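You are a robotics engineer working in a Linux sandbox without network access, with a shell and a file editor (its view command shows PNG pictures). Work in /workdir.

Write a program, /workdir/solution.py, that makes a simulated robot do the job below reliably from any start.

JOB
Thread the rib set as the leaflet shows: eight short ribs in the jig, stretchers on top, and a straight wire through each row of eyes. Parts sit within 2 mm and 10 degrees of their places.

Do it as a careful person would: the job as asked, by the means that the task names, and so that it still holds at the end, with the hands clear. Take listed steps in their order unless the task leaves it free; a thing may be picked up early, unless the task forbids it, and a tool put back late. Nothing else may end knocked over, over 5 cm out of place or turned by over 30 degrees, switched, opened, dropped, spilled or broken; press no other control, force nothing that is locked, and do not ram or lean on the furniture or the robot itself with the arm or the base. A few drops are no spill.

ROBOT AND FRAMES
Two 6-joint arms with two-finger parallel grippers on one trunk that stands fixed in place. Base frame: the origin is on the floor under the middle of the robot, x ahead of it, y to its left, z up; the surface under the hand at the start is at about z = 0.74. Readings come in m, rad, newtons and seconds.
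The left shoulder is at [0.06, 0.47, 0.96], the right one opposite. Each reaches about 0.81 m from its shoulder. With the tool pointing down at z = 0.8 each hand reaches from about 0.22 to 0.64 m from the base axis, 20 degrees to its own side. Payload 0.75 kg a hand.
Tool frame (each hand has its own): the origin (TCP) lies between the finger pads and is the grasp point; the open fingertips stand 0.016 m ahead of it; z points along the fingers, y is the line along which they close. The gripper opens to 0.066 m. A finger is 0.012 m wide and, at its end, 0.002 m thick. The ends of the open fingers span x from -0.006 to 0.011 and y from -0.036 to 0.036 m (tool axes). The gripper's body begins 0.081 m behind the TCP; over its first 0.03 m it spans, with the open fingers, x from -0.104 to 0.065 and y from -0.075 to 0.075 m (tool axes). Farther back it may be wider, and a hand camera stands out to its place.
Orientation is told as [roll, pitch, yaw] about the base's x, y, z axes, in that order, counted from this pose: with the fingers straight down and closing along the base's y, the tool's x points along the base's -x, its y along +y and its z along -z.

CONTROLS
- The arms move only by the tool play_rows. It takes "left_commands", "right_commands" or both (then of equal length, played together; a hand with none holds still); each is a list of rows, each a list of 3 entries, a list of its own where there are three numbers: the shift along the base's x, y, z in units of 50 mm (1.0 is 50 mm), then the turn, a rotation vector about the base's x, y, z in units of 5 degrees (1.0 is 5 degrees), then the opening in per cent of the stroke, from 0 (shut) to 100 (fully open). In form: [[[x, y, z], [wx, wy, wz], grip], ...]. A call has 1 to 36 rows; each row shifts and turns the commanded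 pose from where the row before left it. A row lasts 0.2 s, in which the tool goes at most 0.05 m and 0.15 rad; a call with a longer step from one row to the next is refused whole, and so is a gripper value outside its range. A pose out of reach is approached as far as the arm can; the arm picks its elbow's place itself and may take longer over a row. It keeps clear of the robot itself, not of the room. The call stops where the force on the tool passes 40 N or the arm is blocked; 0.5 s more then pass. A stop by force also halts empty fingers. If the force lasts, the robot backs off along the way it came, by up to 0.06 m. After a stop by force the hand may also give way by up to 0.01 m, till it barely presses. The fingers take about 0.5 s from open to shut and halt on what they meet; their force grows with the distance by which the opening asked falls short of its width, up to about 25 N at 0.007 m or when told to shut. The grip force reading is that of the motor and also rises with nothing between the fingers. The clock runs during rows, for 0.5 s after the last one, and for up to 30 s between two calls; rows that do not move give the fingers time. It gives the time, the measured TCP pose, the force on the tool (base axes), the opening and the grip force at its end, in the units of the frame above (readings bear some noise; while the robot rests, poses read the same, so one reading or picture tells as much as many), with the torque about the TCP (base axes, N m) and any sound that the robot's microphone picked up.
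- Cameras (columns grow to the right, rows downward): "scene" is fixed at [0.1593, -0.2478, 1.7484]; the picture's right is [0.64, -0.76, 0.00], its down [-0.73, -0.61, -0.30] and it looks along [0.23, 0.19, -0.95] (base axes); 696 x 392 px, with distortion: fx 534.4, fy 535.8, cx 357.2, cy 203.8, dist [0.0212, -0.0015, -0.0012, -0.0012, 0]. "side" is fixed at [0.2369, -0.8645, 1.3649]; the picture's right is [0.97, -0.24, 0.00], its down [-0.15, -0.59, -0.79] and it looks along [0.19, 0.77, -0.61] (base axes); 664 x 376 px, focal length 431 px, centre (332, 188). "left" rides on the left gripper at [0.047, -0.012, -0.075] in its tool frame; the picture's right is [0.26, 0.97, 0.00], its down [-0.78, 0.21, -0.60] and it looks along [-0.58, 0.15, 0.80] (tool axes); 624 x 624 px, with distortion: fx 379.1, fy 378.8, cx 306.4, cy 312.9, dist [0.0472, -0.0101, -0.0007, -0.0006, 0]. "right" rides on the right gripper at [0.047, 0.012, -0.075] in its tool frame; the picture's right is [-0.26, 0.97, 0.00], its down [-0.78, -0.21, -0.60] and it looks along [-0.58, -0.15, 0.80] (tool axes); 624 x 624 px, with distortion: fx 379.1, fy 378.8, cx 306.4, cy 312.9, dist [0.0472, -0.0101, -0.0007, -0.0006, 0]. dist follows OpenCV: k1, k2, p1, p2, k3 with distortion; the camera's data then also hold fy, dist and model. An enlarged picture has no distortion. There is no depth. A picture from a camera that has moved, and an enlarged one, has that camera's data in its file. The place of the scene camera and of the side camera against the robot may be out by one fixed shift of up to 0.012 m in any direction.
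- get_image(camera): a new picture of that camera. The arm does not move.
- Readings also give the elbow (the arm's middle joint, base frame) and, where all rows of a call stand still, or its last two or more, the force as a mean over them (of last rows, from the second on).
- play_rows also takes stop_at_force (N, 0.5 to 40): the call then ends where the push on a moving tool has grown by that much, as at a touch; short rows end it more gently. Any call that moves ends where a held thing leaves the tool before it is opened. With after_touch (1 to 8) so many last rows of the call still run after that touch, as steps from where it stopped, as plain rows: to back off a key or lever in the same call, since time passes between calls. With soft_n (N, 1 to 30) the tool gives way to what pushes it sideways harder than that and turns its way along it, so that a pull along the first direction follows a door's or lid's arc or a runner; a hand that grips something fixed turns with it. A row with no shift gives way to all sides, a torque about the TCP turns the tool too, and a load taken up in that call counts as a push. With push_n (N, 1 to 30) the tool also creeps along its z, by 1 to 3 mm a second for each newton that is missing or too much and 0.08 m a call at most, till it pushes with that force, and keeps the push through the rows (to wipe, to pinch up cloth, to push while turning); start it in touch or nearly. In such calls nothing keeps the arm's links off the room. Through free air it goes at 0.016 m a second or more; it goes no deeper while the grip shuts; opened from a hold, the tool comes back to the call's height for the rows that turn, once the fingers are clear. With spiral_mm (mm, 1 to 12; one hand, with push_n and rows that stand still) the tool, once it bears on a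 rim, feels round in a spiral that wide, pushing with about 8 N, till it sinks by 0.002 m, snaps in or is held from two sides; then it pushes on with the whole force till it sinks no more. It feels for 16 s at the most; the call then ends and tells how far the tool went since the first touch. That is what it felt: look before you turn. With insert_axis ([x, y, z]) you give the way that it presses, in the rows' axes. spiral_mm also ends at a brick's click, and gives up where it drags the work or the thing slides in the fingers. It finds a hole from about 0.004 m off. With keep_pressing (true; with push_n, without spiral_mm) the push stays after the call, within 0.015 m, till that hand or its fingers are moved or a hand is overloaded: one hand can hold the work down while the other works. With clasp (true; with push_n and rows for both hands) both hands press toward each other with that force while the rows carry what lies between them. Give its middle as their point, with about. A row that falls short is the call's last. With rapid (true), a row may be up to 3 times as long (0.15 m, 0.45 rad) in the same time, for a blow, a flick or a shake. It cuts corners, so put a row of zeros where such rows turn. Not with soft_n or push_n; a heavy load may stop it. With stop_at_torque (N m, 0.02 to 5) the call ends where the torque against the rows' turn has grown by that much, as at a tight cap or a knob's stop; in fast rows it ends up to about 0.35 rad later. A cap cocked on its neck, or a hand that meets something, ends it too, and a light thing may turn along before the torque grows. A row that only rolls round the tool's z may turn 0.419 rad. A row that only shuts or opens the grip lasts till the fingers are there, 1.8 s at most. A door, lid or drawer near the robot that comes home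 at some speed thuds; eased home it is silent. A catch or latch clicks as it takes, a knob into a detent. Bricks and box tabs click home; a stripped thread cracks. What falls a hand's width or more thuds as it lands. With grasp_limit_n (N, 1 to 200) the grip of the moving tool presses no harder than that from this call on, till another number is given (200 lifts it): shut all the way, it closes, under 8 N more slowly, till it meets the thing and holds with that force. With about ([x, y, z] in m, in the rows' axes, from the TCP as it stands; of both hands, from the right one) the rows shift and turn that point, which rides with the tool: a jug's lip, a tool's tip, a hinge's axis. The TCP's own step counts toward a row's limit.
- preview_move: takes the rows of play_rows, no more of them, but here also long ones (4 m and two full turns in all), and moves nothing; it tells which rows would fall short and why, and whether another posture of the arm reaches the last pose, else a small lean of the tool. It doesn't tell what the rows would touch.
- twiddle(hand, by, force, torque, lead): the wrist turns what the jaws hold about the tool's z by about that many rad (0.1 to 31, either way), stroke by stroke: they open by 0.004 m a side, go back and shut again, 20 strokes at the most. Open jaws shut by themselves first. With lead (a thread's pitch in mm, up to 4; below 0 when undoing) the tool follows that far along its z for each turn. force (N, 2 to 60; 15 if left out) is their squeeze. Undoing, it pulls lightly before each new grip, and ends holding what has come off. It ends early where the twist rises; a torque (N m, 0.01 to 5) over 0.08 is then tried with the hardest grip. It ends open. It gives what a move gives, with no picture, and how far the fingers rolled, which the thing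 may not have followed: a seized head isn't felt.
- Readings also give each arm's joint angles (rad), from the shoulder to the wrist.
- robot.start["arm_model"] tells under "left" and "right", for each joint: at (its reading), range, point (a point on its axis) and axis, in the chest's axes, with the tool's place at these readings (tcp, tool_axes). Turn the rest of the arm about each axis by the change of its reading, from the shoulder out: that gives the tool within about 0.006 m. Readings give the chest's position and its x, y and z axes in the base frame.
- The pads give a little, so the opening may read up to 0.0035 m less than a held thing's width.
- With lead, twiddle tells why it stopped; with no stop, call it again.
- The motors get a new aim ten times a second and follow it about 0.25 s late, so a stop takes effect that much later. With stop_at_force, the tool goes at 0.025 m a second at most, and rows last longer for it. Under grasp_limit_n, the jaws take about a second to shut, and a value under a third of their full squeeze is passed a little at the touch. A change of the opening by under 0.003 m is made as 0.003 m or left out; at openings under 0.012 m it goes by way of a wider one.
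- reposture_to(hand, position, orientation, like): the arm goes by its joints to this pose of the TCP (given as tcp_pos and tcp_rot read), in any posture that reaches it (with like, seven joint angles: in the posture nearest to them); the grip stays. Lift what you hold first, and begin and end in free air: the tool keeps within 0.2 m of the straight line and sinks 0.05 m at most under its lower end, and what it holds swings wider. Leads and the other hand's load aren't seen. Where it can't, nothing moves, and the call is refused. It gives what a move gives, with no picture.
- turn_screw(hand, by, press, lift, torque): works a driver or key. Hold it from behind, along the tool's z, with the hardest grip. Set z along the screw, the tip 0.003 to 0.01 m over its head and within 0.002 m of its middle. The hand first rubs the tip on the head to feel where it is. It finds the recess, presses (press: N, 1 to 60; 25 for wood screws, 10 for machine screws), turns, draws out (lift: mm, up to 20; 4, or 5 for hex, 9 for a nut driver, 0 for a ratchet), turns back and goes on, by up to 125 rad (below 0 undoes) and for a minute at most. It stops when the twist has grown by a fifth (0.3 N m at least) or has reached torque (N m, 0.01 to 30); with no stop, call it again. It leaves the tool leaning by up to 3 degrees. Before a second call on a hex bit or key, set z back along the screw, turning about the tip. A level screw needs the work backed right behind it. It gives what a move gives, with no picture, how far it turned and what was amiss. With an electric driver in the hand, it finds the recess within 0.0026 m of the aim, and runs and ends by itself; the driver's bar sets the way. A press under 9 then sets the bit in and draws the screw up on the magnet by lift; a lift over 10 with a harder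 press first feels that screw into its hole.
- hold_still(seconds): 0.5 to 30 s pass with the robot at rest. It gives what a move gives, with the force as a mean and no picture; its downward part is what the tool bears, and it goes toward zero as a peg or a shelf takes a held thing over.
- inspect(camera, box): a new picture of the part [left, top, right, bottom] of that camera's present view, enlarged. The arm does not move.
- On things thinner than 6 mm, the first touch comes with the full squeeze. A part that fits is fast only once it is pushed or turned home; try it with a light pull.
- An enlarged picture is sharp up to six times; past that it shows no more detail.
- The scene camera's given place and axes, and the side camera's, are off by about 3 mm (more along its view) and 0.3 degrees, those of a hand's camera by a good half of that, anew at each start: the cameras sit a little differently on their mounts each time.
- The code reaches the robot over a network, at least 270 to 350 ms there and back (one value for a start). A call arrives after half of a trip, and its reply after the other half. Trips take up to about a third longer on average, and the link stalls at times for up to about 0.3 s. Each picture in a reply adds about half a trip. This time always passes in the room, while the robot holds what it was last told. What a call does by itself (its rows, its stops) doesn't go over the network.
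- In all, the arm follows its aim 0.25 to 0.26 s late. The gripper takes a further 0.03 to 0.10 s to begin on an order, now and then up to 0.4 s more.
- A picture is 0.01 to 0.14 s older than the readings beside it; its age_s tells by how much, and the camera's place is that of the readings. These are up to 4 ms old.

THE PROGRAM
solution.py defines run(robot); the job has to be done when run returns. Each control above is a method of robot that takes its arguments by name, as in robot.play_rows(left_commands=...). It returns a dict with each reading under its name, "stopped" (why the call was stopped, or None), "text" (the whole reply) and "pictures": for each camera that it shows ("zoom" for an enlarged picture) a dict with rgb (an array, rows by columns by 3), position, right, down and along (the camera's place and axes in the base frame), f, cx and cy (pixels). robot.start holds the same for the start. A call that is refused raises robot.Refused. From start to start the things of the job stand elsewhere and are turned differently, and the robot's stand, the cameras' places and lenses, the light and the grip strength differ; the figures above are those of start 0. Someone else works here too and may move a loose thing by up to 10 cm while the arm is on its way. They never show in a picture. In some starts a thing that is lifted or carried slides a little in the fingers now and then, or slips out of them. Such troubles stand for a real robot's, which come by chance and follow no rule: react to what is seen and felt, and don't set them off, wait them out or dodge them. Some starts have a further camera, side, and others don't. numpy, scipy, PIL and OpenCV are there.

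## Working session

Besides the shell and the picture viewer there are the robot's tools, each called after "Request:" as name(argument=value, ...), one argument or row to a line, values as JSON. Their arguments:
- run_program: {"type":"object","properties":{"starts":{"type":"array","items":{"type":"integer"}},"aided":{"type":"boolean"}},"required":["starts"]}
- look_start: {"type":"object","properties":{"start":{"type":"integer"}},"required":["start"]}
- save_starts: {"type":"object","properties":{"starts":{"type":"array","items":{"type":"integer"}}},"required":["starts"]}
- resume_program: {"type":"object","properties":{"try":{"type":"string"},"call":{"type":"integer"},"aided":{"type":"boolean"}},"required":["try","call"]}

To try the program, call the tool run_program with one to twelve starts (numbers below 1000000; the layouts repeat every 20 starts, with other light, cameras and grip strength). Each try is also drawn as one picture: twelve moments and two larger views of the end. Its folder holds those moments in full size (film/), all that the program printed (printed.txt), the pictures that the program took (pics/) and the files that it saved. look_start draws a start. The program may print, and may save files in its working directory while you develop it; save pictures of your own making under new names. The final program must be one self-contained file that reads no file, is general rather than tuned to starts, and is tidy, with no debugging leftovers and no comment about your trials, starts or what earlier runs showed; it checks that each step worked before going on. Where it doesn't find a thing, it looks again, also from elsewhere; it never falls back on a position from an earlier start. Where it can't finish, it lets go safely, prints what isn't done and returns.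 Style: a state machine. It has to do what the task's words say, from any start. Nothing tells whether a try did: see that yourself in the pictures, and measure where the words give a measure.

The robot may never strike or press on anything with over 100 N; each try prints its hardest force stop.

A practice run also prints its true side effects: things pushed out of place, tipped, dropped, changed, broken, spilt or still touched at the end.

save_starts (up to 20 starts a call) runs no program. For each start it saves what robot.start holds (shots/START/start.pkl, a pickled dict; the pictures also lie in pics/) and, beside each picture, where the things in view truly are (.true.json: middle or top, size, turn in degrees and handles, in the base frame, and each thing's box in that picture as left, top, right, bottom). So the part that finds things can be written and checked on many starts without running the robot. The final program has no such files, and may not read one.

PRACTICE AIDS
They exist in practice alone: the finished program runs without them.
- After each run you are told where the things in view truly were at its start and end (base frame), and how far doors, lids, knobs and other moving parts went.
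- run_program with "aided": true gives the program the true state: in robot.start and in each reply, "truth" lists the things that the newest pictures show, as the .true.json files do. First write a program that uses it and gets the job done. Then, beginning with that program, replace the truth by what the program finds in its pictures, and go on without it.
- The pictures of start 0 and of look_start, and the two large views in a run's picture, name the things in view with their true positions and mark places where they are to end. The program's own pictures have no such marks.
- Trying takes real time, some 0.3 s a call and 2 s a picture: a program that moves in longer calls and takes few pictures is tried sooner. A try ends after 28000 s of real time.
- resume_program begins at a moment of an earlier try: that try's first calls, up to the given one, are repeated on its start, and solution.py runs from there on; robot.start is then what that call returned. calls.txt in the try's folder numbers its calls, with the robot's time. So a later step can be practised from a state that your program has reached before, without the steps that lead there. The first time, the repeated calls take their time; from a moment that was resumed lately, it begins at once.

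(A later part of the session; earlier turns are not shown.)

View /workdir/tmp/ends0.png

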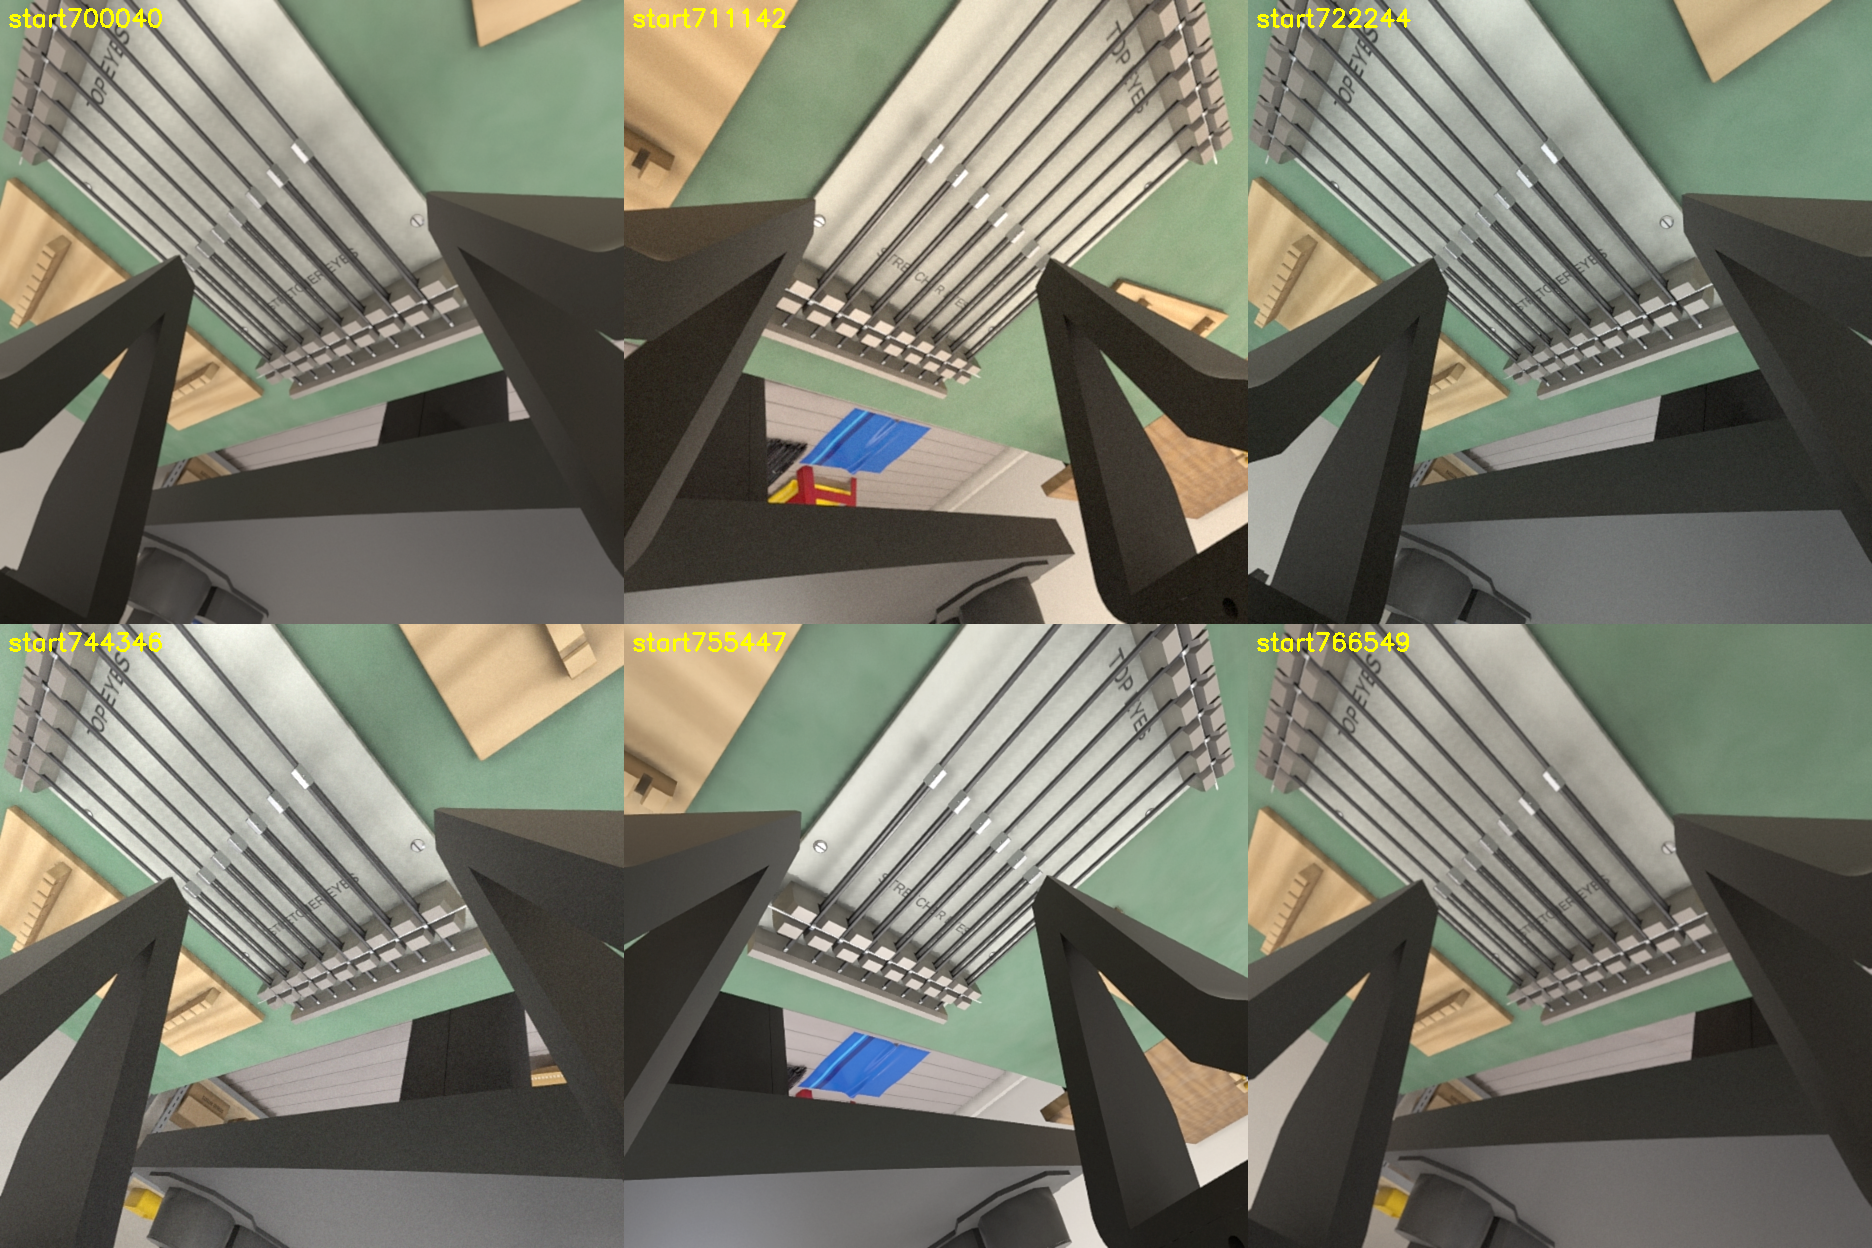

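View /workdir/tmp/ends1.png

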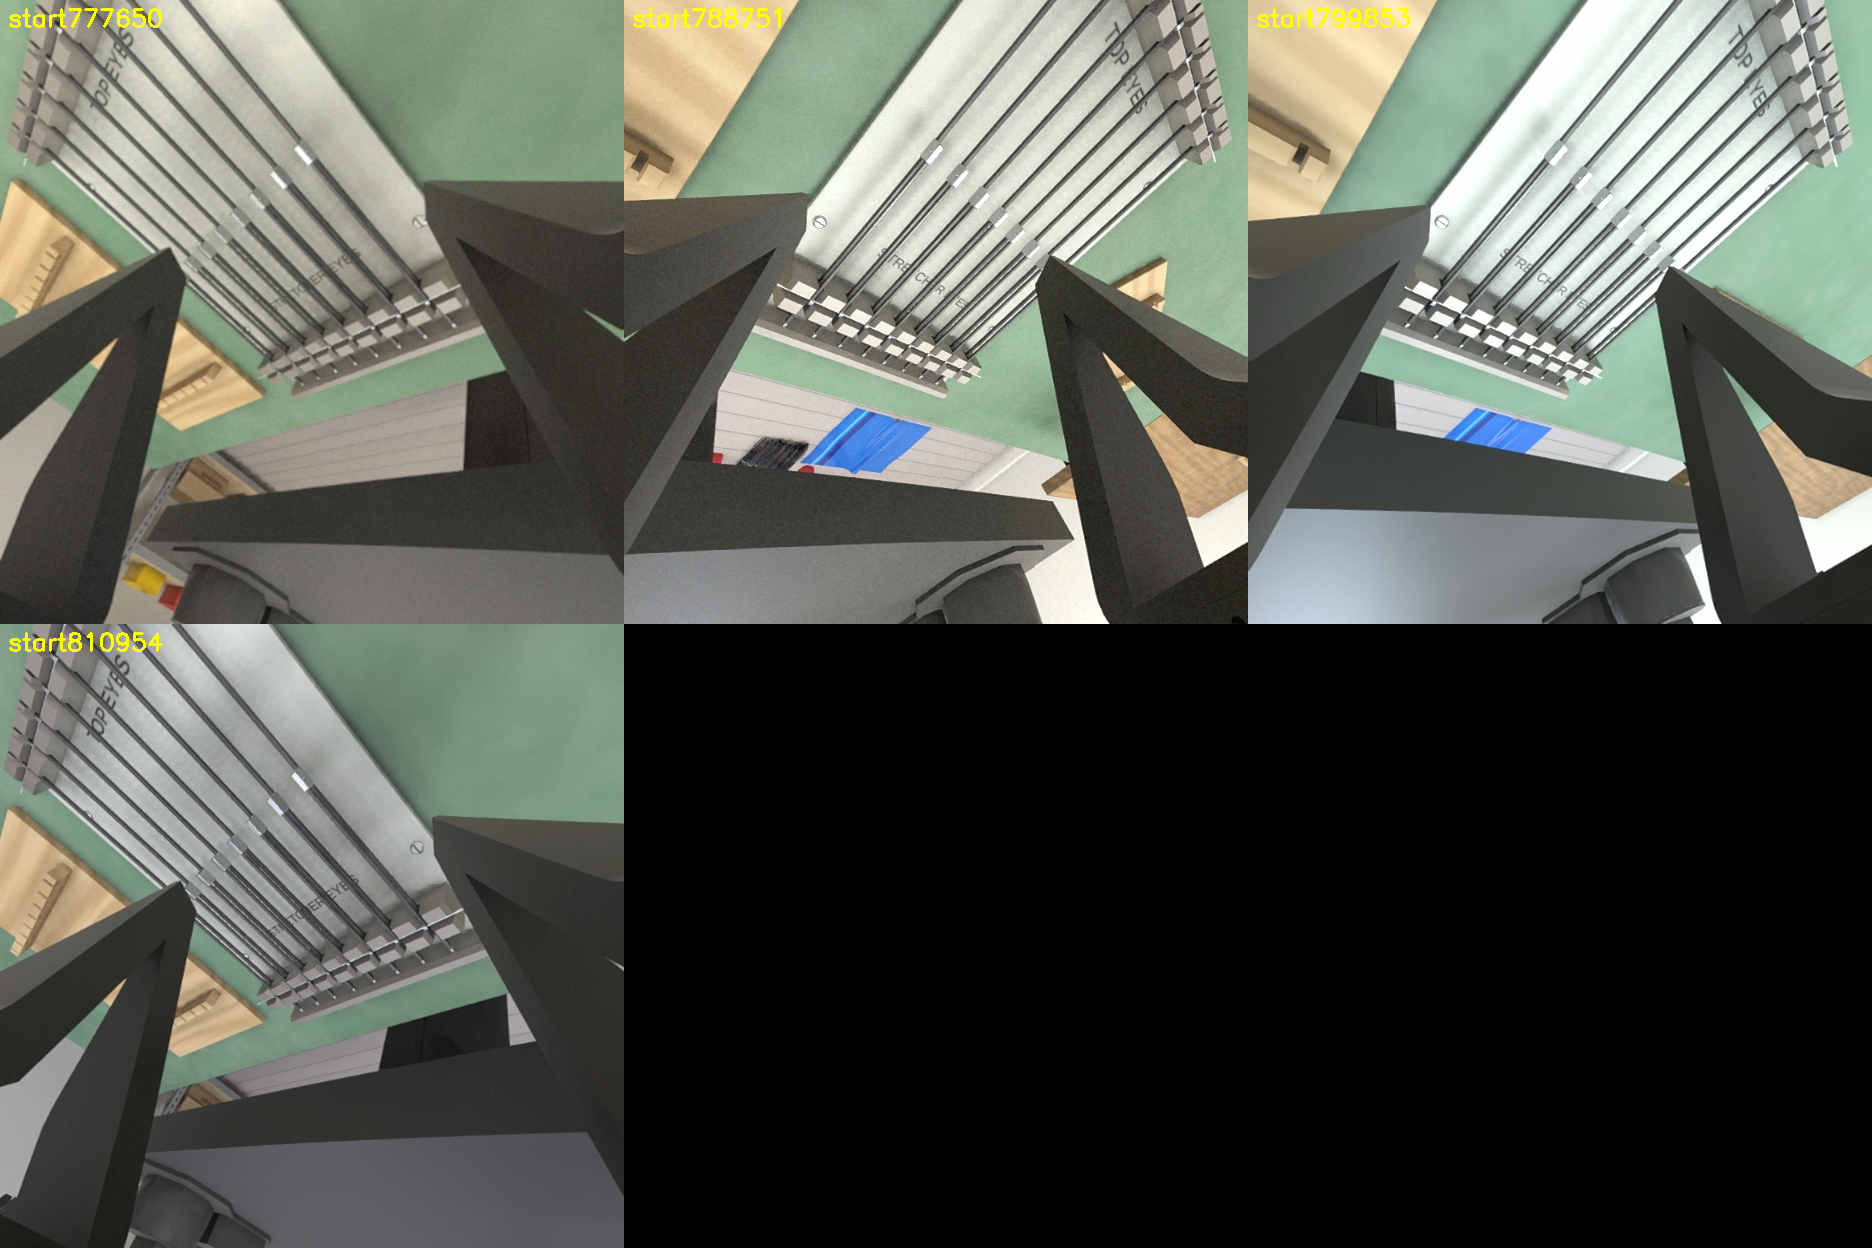

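View /workdir/runs/050_start766549/film.png

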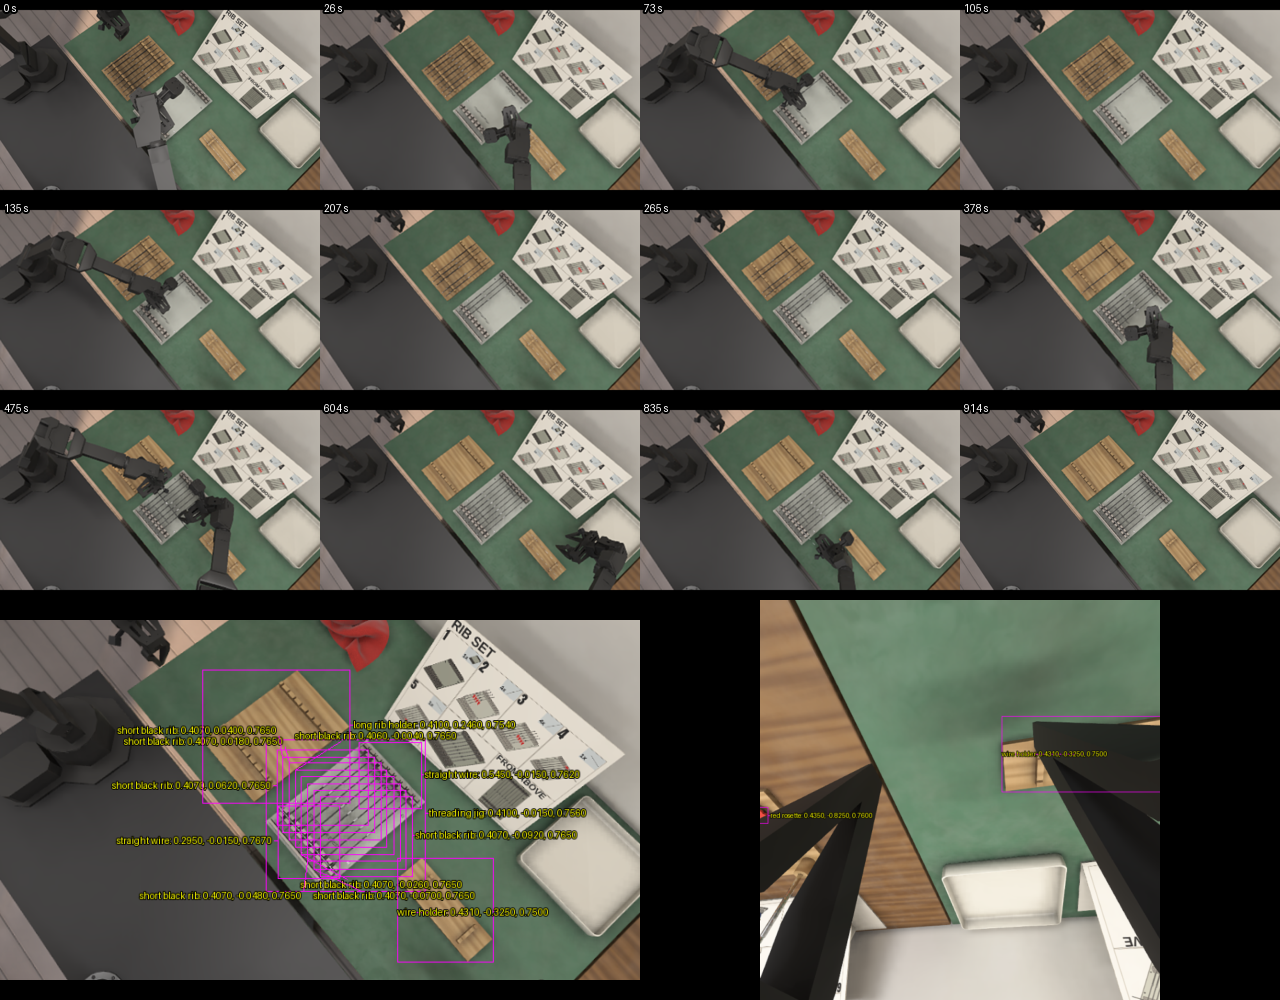

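```bash
cd /workdir; grep -n "not where it was" src/*.py; cat tmp/piclist.py; cat tmp/offl.py; cat tmp/wb1.py | head -60
```

```text
src/final.py:1178:            raise Trouble(f"the {thing.name} is not where it was")
src/final.py:1193:            raise Trouble(f"the {part.name} is not where it was")
src/final.py:1581:            raise Trouble("the wire is not where it was")
src/main.py:1178:            raise Trouble(f"the {thing.name} is not where it was")
src/main.py:1193:            raise Trouble(f"the {part.name} is not where it was")
src/main.py:1581:            raise Trouble("the wire is not where it was")
src/p5_bench.py:112:            raise Trouble(f"the {thing.name} is not where it was")
src/p5_bench.py:127:            raise Trouble(f"the {part.name} is not where it was")
src/p6_job.py:328:            raise Trouble("the wire is not where it was")
import sys,glob,json,os,numpy as np
d=f'runs/{sys.argv[1]}'
fs=sorted(glob.glob(d+'/pics/*.json'),key=lambda f:int(os.path.basename(f).split('_')[0]))
out=[]
for f in fs:
    n=os.path.basename(f)[:-5]
    if n.startswith('000'): continue
    j=json.load(open(f)); p=np.array(j['position'])*1000
    out.append(f"{n.split('_')[0]}{n.split('_')[1][0].upper()}({p[0]:.0f},{p[1]:.0f},{p[2]:.0f})")
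print(' '.join(out))
"""Rebuild arms and views of a final-build try from its pictures alone."""
import sys; sys.path.insert(0,'/workdir')
from replay import *
class R:
    class Refused(Exception): pass
def setup(m,run):
    n=run.split('start')[1]; r=R(); r.start=pickle.load(open(f'/workdir/shots/{n}/start.pkl','rb'))
    job=m.Job(r); stated={}
    for arm in job.arms: stated[arm.name]=m.inverse(arm.tool)@m.View.stated_place(r.start['pictures'][arm.name])
    job.calibrate()
    def view(key,width=66.):
        name={'L':'left','R':'right'}[key[-1]]; arm=getattr(job,name)
        pic=loadpic(f'/workdir/runs/{run}/pics/{key[:-1]}_{name}')
        arm.tool=m.View.stated_place(pic)@m.inverse(stated[name]); arm.joints=arm.solve(arm.tool); arm.width=width
        return arm.view(pic)
    return job,view
"""Wire holder and rib holder: first sight from the colour map, old against new, on every whole try."""
from offl import *
from multiprocessing import Pool
mods=[module('/workdir/tmp/final_v4.py'),module('/workdir/tmp/cand.py')]
def prep(m,run):
    d=f'/workdir/runs/{run}/pics/'
    pics={os.path.basename(f)[4:-4]:loadpic(f[:-4]) for f in glob.glob(d+'000_*.png')}
    r=R(); r.start={'pictures':pics}
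    for n in ('left','right'): r.start.update({n+'_tcp_rot':[0,0,0],n+'_tcp_pos':[.3,0,1],n+'_gripper_width':.066})
    job=m.Job(r); nominal={a.name:a.mount.copy() for a in job.arms}
    def put(arm,pic): arm.tool=m.View.stated_place(pic)@m.inverse(nominal[arm.name]); arm.joints=arm.solve(arm.tool)
    for a in job.arms: put(a,pics[a.name])
    job.calibrate()
    def view(f):
        arm=getattr(job,f.split('_')[-1]); pic=loadpic(f); put(arm,pic); return arm.view(pic)
    return job,view
def listing(run):
    fs=sorted((f[:-5] for f in glob.glob(f'/workdir/runs/{run}/pics/*.json') if '/000_' not in f and f.endswith(('left.json','right.json'))),key=lambda f:int(os.path.basename(f).split('_')[0]))
    return [(f,np.array(json.load(open(f+'.json'))['position'])*1000) for f in fs]
def work(run):
    out=[run]; L=listing(run)
    for m in mods:
        job,view=prep(m,run); fits=[]
        F=m.Fit
        if not hasattr(m,'F0'): m.F0=F
        class Spy(m.F0):
            def __init__(s,*a,**k): super().__init__(*a,**k); fits.append(s)
        m.Fit=Spy
        res=[]
        if job.jig.rest is None or job.wire_rack.rest is None or job.rack.rest is None: out.append([t.rest is not None for t in (job.jig,job.rack,job.wire_rack)]); continue
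        for f,p in L[:2]: job.atlas.sight(job.jig,view(f))
        for f,p in L[2:4]:
            fits.clear(); ok=job.atlas.sight(job.rack,view(f)) is not None; b=max(fits,key=lambda x:x.share); res.append((ok,round(b.share,2),round(b.weakest,2)))
        w=job.wire_rack.rest[:3,3]; jy=job.jig.rest[1,3]
        c=[f for f,p in L if f.endswith('right') and 945<p[2]<990 and int(os.path.basename(f).split('_')[0])>150 and abs(np.hypot(*(p[:2]-w[:2]))-115)<25 and np.hypot(p[0]-job.jig.rest[0,3],p[1]-jy+180)>45]
        for f in c[:2]:
            fits.clear(); ok=job.atlas.sight(job.wire_rack,view(f)) is not None; b=max(fits,key=lambda x:x.share); res.append((ok,round(b.share,2),round(b.weakest,2)))
        out.append((w[:2].round().tolist(),res))
    return out
if __name__=='__main__':
    runs=[os.path.basename(d) for k in ('017','018','036','039','040','045','046') for d in sorted(glob.glob(f'/workdir/runs/{k}_start*'))]
    with Pool(2) as p: res=p.map(work,runs)
    pickle.dump(res,open('wb1.pkl','wb'))
```

```bash
cd /workdir; cat src/p5_bench.py
```

```text
# -------------------------------------------------------------------------------------------------------- the bench

class Bench:
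    """The two arms and the things on the table, with the ways to move, look and grasp that the job needs."""

    def __init__(self, robot):
        self.robot, self.atlas = robot, Atlas()
        self.setbacks, self.chance = 0, np.random.default_rng(0)
        self.left, self.right = self.arms = Arm(robot, "left"), Arm(robot, "right")
        self.left.mate, self.right.mate = self.right, self.left
        self.jig = Thing("jig", jig_shape(), "metal", (160, 105), COMB_MASK)
        self.rack = Thing("rib holder", rack_shape(), "wood", (150, 102.5))
        self.wire_rack = Thing("wire holder", wire_rack_shape(), "wood", (115, 37.5))

    def free_arms(self):
        return [arm for arm in self.arms if not arm.load]

    def whim(self, *shape):
        """Noise that grows with the setbacks in a row, so that a step is not tried in the same way again."""
        return min(self.setbacks, 3) * self.chance.uniform(-1, 1, shape)

    def park(self, *arms):
        for arm in arms:
            spot = shift(290, 470 * arm.side, 960) @ DOWN
            if arm.miss(spot)[0] > 30:
                arm.travel(spot)

    def visit(self, arm, thing, relative, opening=None):
        """Sends the other arm aside and this one to a pose that is given in a thing's frame."""
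        self.make_sure(arm, thing, relative)
        self.park(arm.mate)
        arm.travel(self.atlas.goal(thing, arm, relative), opening)

    def ease(self, arm, thing, *poses):
        """How comfortably an arm holds these poses in a thing's frame; below zero it can't."""
        clearance = min(apply(relative, GRIPPER_BODY)[:, 2].min() for relative in poses) - 25
        return min(arm.room(*[thing.rest @ relative for relative in poses]), clearance / 100, 0.4)

    def ease_of_taking(self, arm, part, grip):
        above = self.ease(arm, part.thing, part.place @ grip @ shift(z=-55))
        return min(self.ease(arm, part.thing, part.place @ grip), above + 0.1)

    # ----------------------------------------------------------------------------------------------------- looking

    def vantage(self, arms, thing, spots, targets):
        """An arm and an easy pose with its camera at one of the spots, the earlier the better, to see the targets."""
        options, spots = [], self.whim(len(spots), 3) * (10, 10, 4) + spots
        ranks = np.arange(len(spots)) + 4 * self.whim(len(spots))
        for arm, (rank, spot), attitude in itertools.product(arms, zip(ranks, spots), ATTITUDES):
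            relative = shift(*spot) @ attitude @ shift(*-arm.mount[:3, 3])
            ease = self.ease(arm, thing, relative)
            if ease > 0.03 and (not arm.load or arm.headroom(thing.rest @ relative) > 0):
                way = np.abs(arm.solve(thing.rest @ relative) - arm.joints).max()
                options.append((min(ease, 0.25) - 0.01 * rank - 0.03 * way, arm, relative))
        if not options:
            raise Trouble(f"no hand can look at that part of the {thing.name}")
        return max(options, key=lambda option: option[0] + 2 * option[1].sees(option[2], targets).mean())[1:]

    def look_from(self, arm, thing, relative):
        arm.travel(self.atlas.goal(thing, arm, relative), None if arm.load else STROKE)
        return arm.view()

    def guesses(self, thing):
        """Yields once for the thing's last known place, then for each place that a search of the table suggests."""
        if thing.rest is not None:
            yield
        self.park(*self.arms)
        fixed = [name for name in self.robot.start["pictures"] if name not in ("left", "right")]
        views = [View(self.robot.get_image(camera=name)["pictures"][name]) for name in fixed]
        arms = sorted(self.free_arms(), key=lambda arm: arm.side, reverse=thing is self.rack)
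        for (x, y, z), arm in itertools.product(((330, 150, 1030), (430, 330, 1030)), arms):
            self.park(arm.mate)
            arm.travel(shift(x, y * arm.side, z) @ DOWN, STROKE)
            views.append(arm.view())
            if thing.place_by(ColourMap(views)):
                yield

    def slant(self, thing, arms, sides, along=0):
        """A slanting view of all that lies in a thing, from one of these sides, and the thing's pose to the camera."""
        length, width = thing.half_size
        targets = list(itertools.product(np.linspace(-0.8, 0.8, 5) * length, np.linspace(-0.8, 0.8, 5) * width, [20]))
        spots = [(along + x, side * (width + 75), 225) for x in (0, -60) for side in sides]
        arm, relative = self.vantage(arms, thing, spots, targets)
        self.park(arm.mate)
        view = self.look_from(arm, thing, relative)
        return view, self.locate(thing, view)

    def overview(self, thing, arms):
        """A slanting view of a thing, wherever that stands now."""
        for _, along in zip(self.guesses(thing), (0, 40, -40, 70, -70)):
            with contextlib.suppress(Trouble):
                return self.slant(thing, arms, (1, -1), along)
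        raise Trouble(f"the {thing.name} is not to be found")

    def overviews(self, thing, arms):
        """Slanting views from both sides, if they can be had: together they tell a raised part from a shifted one."""
        sights = [self.overview(thing, arms)]
        with contextlib.suppress(Trouble):
            sights.append(self.slant(thing, self.free_arms(), [-np.sign(inverse(sights[0][1])[1, 3])]))
        return sights

    def make_sure(self, arm, thing, relative):
        """Lets an arm look at a thing from afar, if it knows too little to go to this pose."""
        if self.atlas.doubt(thing, arm, arm.solve(thing.rest @ relative)) > Atlas.SURE:
            self.overview(thing, [arm])

    def locate(self, thing, view):
        frame = self.atlas.sight(thing, view)
        if frame is None:
            raise Trouble(f"the {thing.name} is not where it was")
        return frame

    def expected(self, thing, view):
        return inverse(view.place) @ self.atlas.expect(thing, view.arm, view.joints)[0]

    def ribs_in(self, thing, seats, arms):
        """The rib at each of these seats, or None."""
        sights = self.overviews(thing, arms)
        return [Rib.find(thing, seat, sights) for seat in seats]

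    # ---------------------------------------------------------------------------------------------------- grasping

    def aim_at(self, part, sights, doubt=Part.KNOWN):
        if not part.fit(sights, doubt):
            raise Trouble(f"the {part.name} is not where it was")

    def take(self, arm, part, grip):
        self.visit(arm, part.thing, part.place @ grip @ shift(z=-55), STROKE)
        view = arm.view()
        self.aim_at(part, [(view, self.locate(part.thing, view))])
        self.close_on(arm, part, grip)
        part.thing.disturb(1)

    def close_on(self, arm, part, grip):
        arm.grip(15)
        goal = self.atlas.goal(part.thing, arm, part.place @ grip)
        arm.move(goal @ shift(z=-14), goal, pace=14)
        arm.settle(goal, 2, 0.012)
        view = arm.view()
        self.atlas.sight(part.thing, view)
        part.fit([(view, self.expected(part.thing, view))])
        arm.settle(self.atlas.goal(part.thing, arm, part.place @ grip), 1.5, part.most_skew)
        arm.squeeze = part.squeeze
        arm.grip(0)
        if arm.width < part.least_width:
            raise Trouble(f"the fingers missed the {part.name}")
        arm.load = part
        part.pinch(inverse(self.atlas.hand(part.thing, arm)) @ part.place)

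    def inspect_load(self, arm):
        """Checks how the held part has sunk or turned between the pads, and gives that view with the part masked."""
        part, view, camera, hold = arm.load, arm.view(), inverse(arm.mount), shift(arm.load.hold())
        combs = [(COMB_MASK, inverse(self.atlas.hand(self.jig, arm)))]
        fit = Fit(part.shape, [(view, camera)], part.in_tool, carry(hold, part.play), combs, part.marks)
        if fit.count > 10 and fit.share < 0.4:
            raise Trouble(f"the {part.name} does not show between the fingers")
        change = to_twist(inverse(part.in_tool @ hold) @ fit.pose @ hold) * (0, 0, 1, 0, 1, 1)
        change[4] -= np.clip(change[4], -0.025, 0.025)      # what the view can't tell from its own error
        part.in_tool = part.in_tool @ hold @ from_twist(change) @ inverse(hold)
        view.hidden.append((part.mask, camera @ fit.pose))
        return view

    def holding(self, arm, place):
        """The reading at which the arm holds its load at this place in the jig's frame."""
        return self.atlas.goal(self.jig, arm, place @ inverse(arm.load.in_tool))

    def put_back(self, arm):
        """Lays the load down gently where it was taken from."""
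        part = arm.load
        above, down = (shift(z=z) @ part.place @ inverse(part.in_tool) for z in (30, 0))
        self.park(arm.mate)
        if self.atlas.sight(part.thing, self.look_from(arm, part.thing, above)) is None:
            with contextlib.suppress(Trouble):
                self.overview(part.thing, [arm])
            self.atlas.sight(part.thing, self.look_from(arm, part.thing, above))
        self.lower(arm, part.thing, down)
        arm.let_go()

    def lower(self, arm, thing, relative):
        """Lines the hand up over a pose in a thing's frame, and brings it down slowly."""
        above = self.atlas.goal(thing, arm, shift(z=13) @ relative)
        arm.move(above, pace=8)
        arm.settle(above)
        arm.move(self.atlas.goal(thing, arm, shift(z=-0.3) @ relative), pace=3, free=False)
        thing.disturb(0.3)
```

```bash
cd /workdir; python3 tmp/piclist.py 050_start766549; echo; python3 tmp/piclist.py 049_start630741; echo; head -c 1500 runs/050_start766549/calls.txt
```

```text
005L(398,159,962) 010R(418,-195,963) 014L(354,65,960) 017L(402,413,966) 020L(303,288,903) 023L(296,289,847) 029L(291,43,873) 033L(293,44,847) 038L(403,152,966) 043R(416,-202,962) 048L(507,212,907) 051L(511,212,852) 058L(294,21,872) 061L(294,21,846) 067L(403,153,965) 071R(416,-203,962) 075L(301,313,902) 078L(296,313,847) 083L(293,-1,873) 087L(293,-1,846) 092L(403,154,966) 096R(418,-203,961) 100L(290,215,899) 104L(289,215,843) 109L(288,-23,873) 116L(289,-23,844) 120L(402,152,966) 124R(415,-203,961) 128L(289,239,899) 131L(289,240,843) 135L(286,-46,871) 139L(287,-46,842) 143L(403,152,966) 147R(416,-202,961) 151L(257,140,884) 154L(269,141,831) 158L(269,-68,858) 163L(269,-69,831) 167L(403,152,966) 171R(417,-203,962) 174L(217,165,849) 177L(248,164,802) 182L(250,-91,831) 187L(251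,-92,804) 192L(403,153,965) 195R(416,-204,962) 199L(380,284,904) 203L(379,285,849) 210R(420,-170,938) 212R(369,-169,941) 215R(368,-151,880) 221R(285,-85,850) 225L(410,150,968) 228R(284,-85,851) 232L(346,136,970) 235R(284,-84,852) 238R(283,-84,825) 242R(415,-190,969) 246L(401,164,958) 248L(402,153,965) 251R(417,-202,962) 253R(319,-329,967) 256R(549,-333,970) 258R(470,-354,909) 261R(471,-336,858) 265R(452,-336,870) 267R(551,-121,882) 269R(554,-223,869) 282R(470,-188,919) 284R(586,-189,920) 294L(457,60,911) 296L(566,59,909) 298L(566,60,909) 300L(566,60,909) 304L(459,61,910) 307L(566,58,909) 310R(473,-100,918) 312R(586,-101,920) 315L(402,153,965) 319R(417,-202,962) 321R(321,-329,967) 323R(552,-330,971) 325R(434,-327,907) 329R(434,-318,854) 334R(453,-319,866) 336R(328,-106,882) 338R(324,-209,870) 351R(385,-142,927) 353R(271,-188,925) 365L(366,59,911) 367L(256,59,911) 369L(256,59,911) 371L(256,59,911) 375L(366,60,909) 377L(256,58,912) 380R(384,-100,931) 383R(271,-99,926) 386L(403,152,965) 389R(418,-202,961)

005L(401,168,967) 010R(420,-195,966) 014L(354,74,966) 017L(401,422,968) 020L(304,291,903) 023L(300,291,849) 029L(300,46,877) 032L(300,48,848) 038L(408,164,967) 043R(417,-205,965) 048L(512,220,906) 051L(516,220,851) 058L(300,27,876) 061L(300,26,849) 067L(408,164,968) 071R(417,-204,966) 075L(305,316,903) 078L(300,315,850) 084L(303,4,879) 088L(303,4,849) 093L(408,164,967) 097R(417,-204,966) 100L(294,243,900) 104L(294,243,845) 108L(294,-18,873) 115L(294,-18,844) 120L(408,164,967) 123R(417,-205,966) 127L(283,219,895) 131L(289,220,841) 135L(291,-40,870) 138L(291,-41,842) 143L(408,164,968) 147R(417,-205,966) 150L(266,146,884) 153L(279,149,830) 158L(278,-62,857) 162L(279,-63,831) 167L(408,165,967) 170R(417,-205,965) 174L(230,172,849) 177L(263,171,804) 182L(263,-86,833) 187L(262,-86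,806) 191L(408,164,968) 195R(416,-204,966) 198L(383,294,901) 202L(382,295,847) 208R(424,-165,941) 211R(372,-164,943) 214R(372,-144,898) 220R(281,-90,850) 224L(409,166,966) 227R(282,-92,851) 231R(279,-90,825) 236R(426,-200,964) 239L(417,157,967) 241L(409,165,967) 245R(417,-204,966) 247R(306,-372,964) 249R(528,-309,979) 251R(458,-354,915) 254R(454,-335,862) 259R(436,-339,876) 261R(547,-124,889) 263R(551,-228,874) 277R(469,-195,922) 279R(587,-199,928) 289L(462,64,917) 291L(574,62,915) 293L(574,62,916) 295L(574,62,916) 299L(463,63,917) 301L(574,62,914) 305R(470,-104,925) 307R(587,-109,930) 310L(408,163,967) 313R(417,-204,965) 316R(306,-372,964) 318R(528,-308,980) 320R(414,-336,912) 323R(413,-328,856) 327R(427,-323,867) 329R(325,-105,885) 331R(323,-207,872) 345R(387,-145,935) 347R(269,-192,928) 358L(372,64,921) 360L(262,62,923) 362L(262,62,923) 364L(262,62,923) 366L(262,62,924) 370L(372,65,919) 372L(262,63,925) 375R(384,-104,935) 378R(268,-104,929) 381L(407,164,967) 384R(417,-204,966)

1 6.2 s play_rows
2 12.4 s play_rows
3 12.8 s get_image
4 19.5 s play_rows
5 26.0 s play_rows
6 26.3 s get_image
7 34.9 s play_rows
8 38.8 s play_rows
9 39.2 s get_image
10 47.0 s play_rows
11 47.4 s get_image
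12 55.3 s play_rows
13 55.7 s get_image
14 57.3 s play_rows
15 60.2 s play_rows
16 60.5 s get_image
17 62.2 s play_rows
18 64.0 s play_rows
19 68.3 s play_rows
20 68.7 s get_image
21 70.8 s play_rows
22 73.3 s play_rows
23 73.7 s get_image
24 75.2 s play_rows
25 76.9 s play_rows
26 84.0 s play_rows
27 84.3 s get_image
28 91.1 s play_rows
29 97.4 s play_rows
30 97.7 s get_image
31 104.7 s play_rows
32 112.0 s play_rows
33 112.3 s get_image
34 113.9 s play_rows
35 116.7 s play_rows
36 117.1 s get_image
37 118.7 s play_rows
38 120.5 s play_rows
39 128.6 s play_rows
40 130.2 s play_rows
41 130.5 s get_image
42 132.7 s play_rows
43 135.1 s play_rows
44 135.5 s get_image
45 137.0 s play_rows
46 138.7 s play_rows
47 145.8 s play_rows
48 146.2 s get_image
49 153.0 s play_rows
50 159.3 s play_rows
51 159.6 s get_image
52 166.5 s play_rows
53 169.2 s play_rows
54 169.6 s get_image
55 171.3 s play_rows
56 174.2 s play_rows
57 174.5 s get_image
58 176.1 s play_rows
59 178.0 s play_rows
60 182.7 s play_rows
61 183.0 s get_image
62 185.2 s play_rows
63 186.5 s play_rows
64 188.9 s play_rows
65 189.3 s get_image
66 190.8 s play_rows
67 192.5 s play_rows
68 200.1 s play_rows
69 200.4 s get_image
70 207.2 s play_rows
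71 213.5 s play_rows
72 213.8 s get_image
73 220.7 s play_rows
74 223.
```

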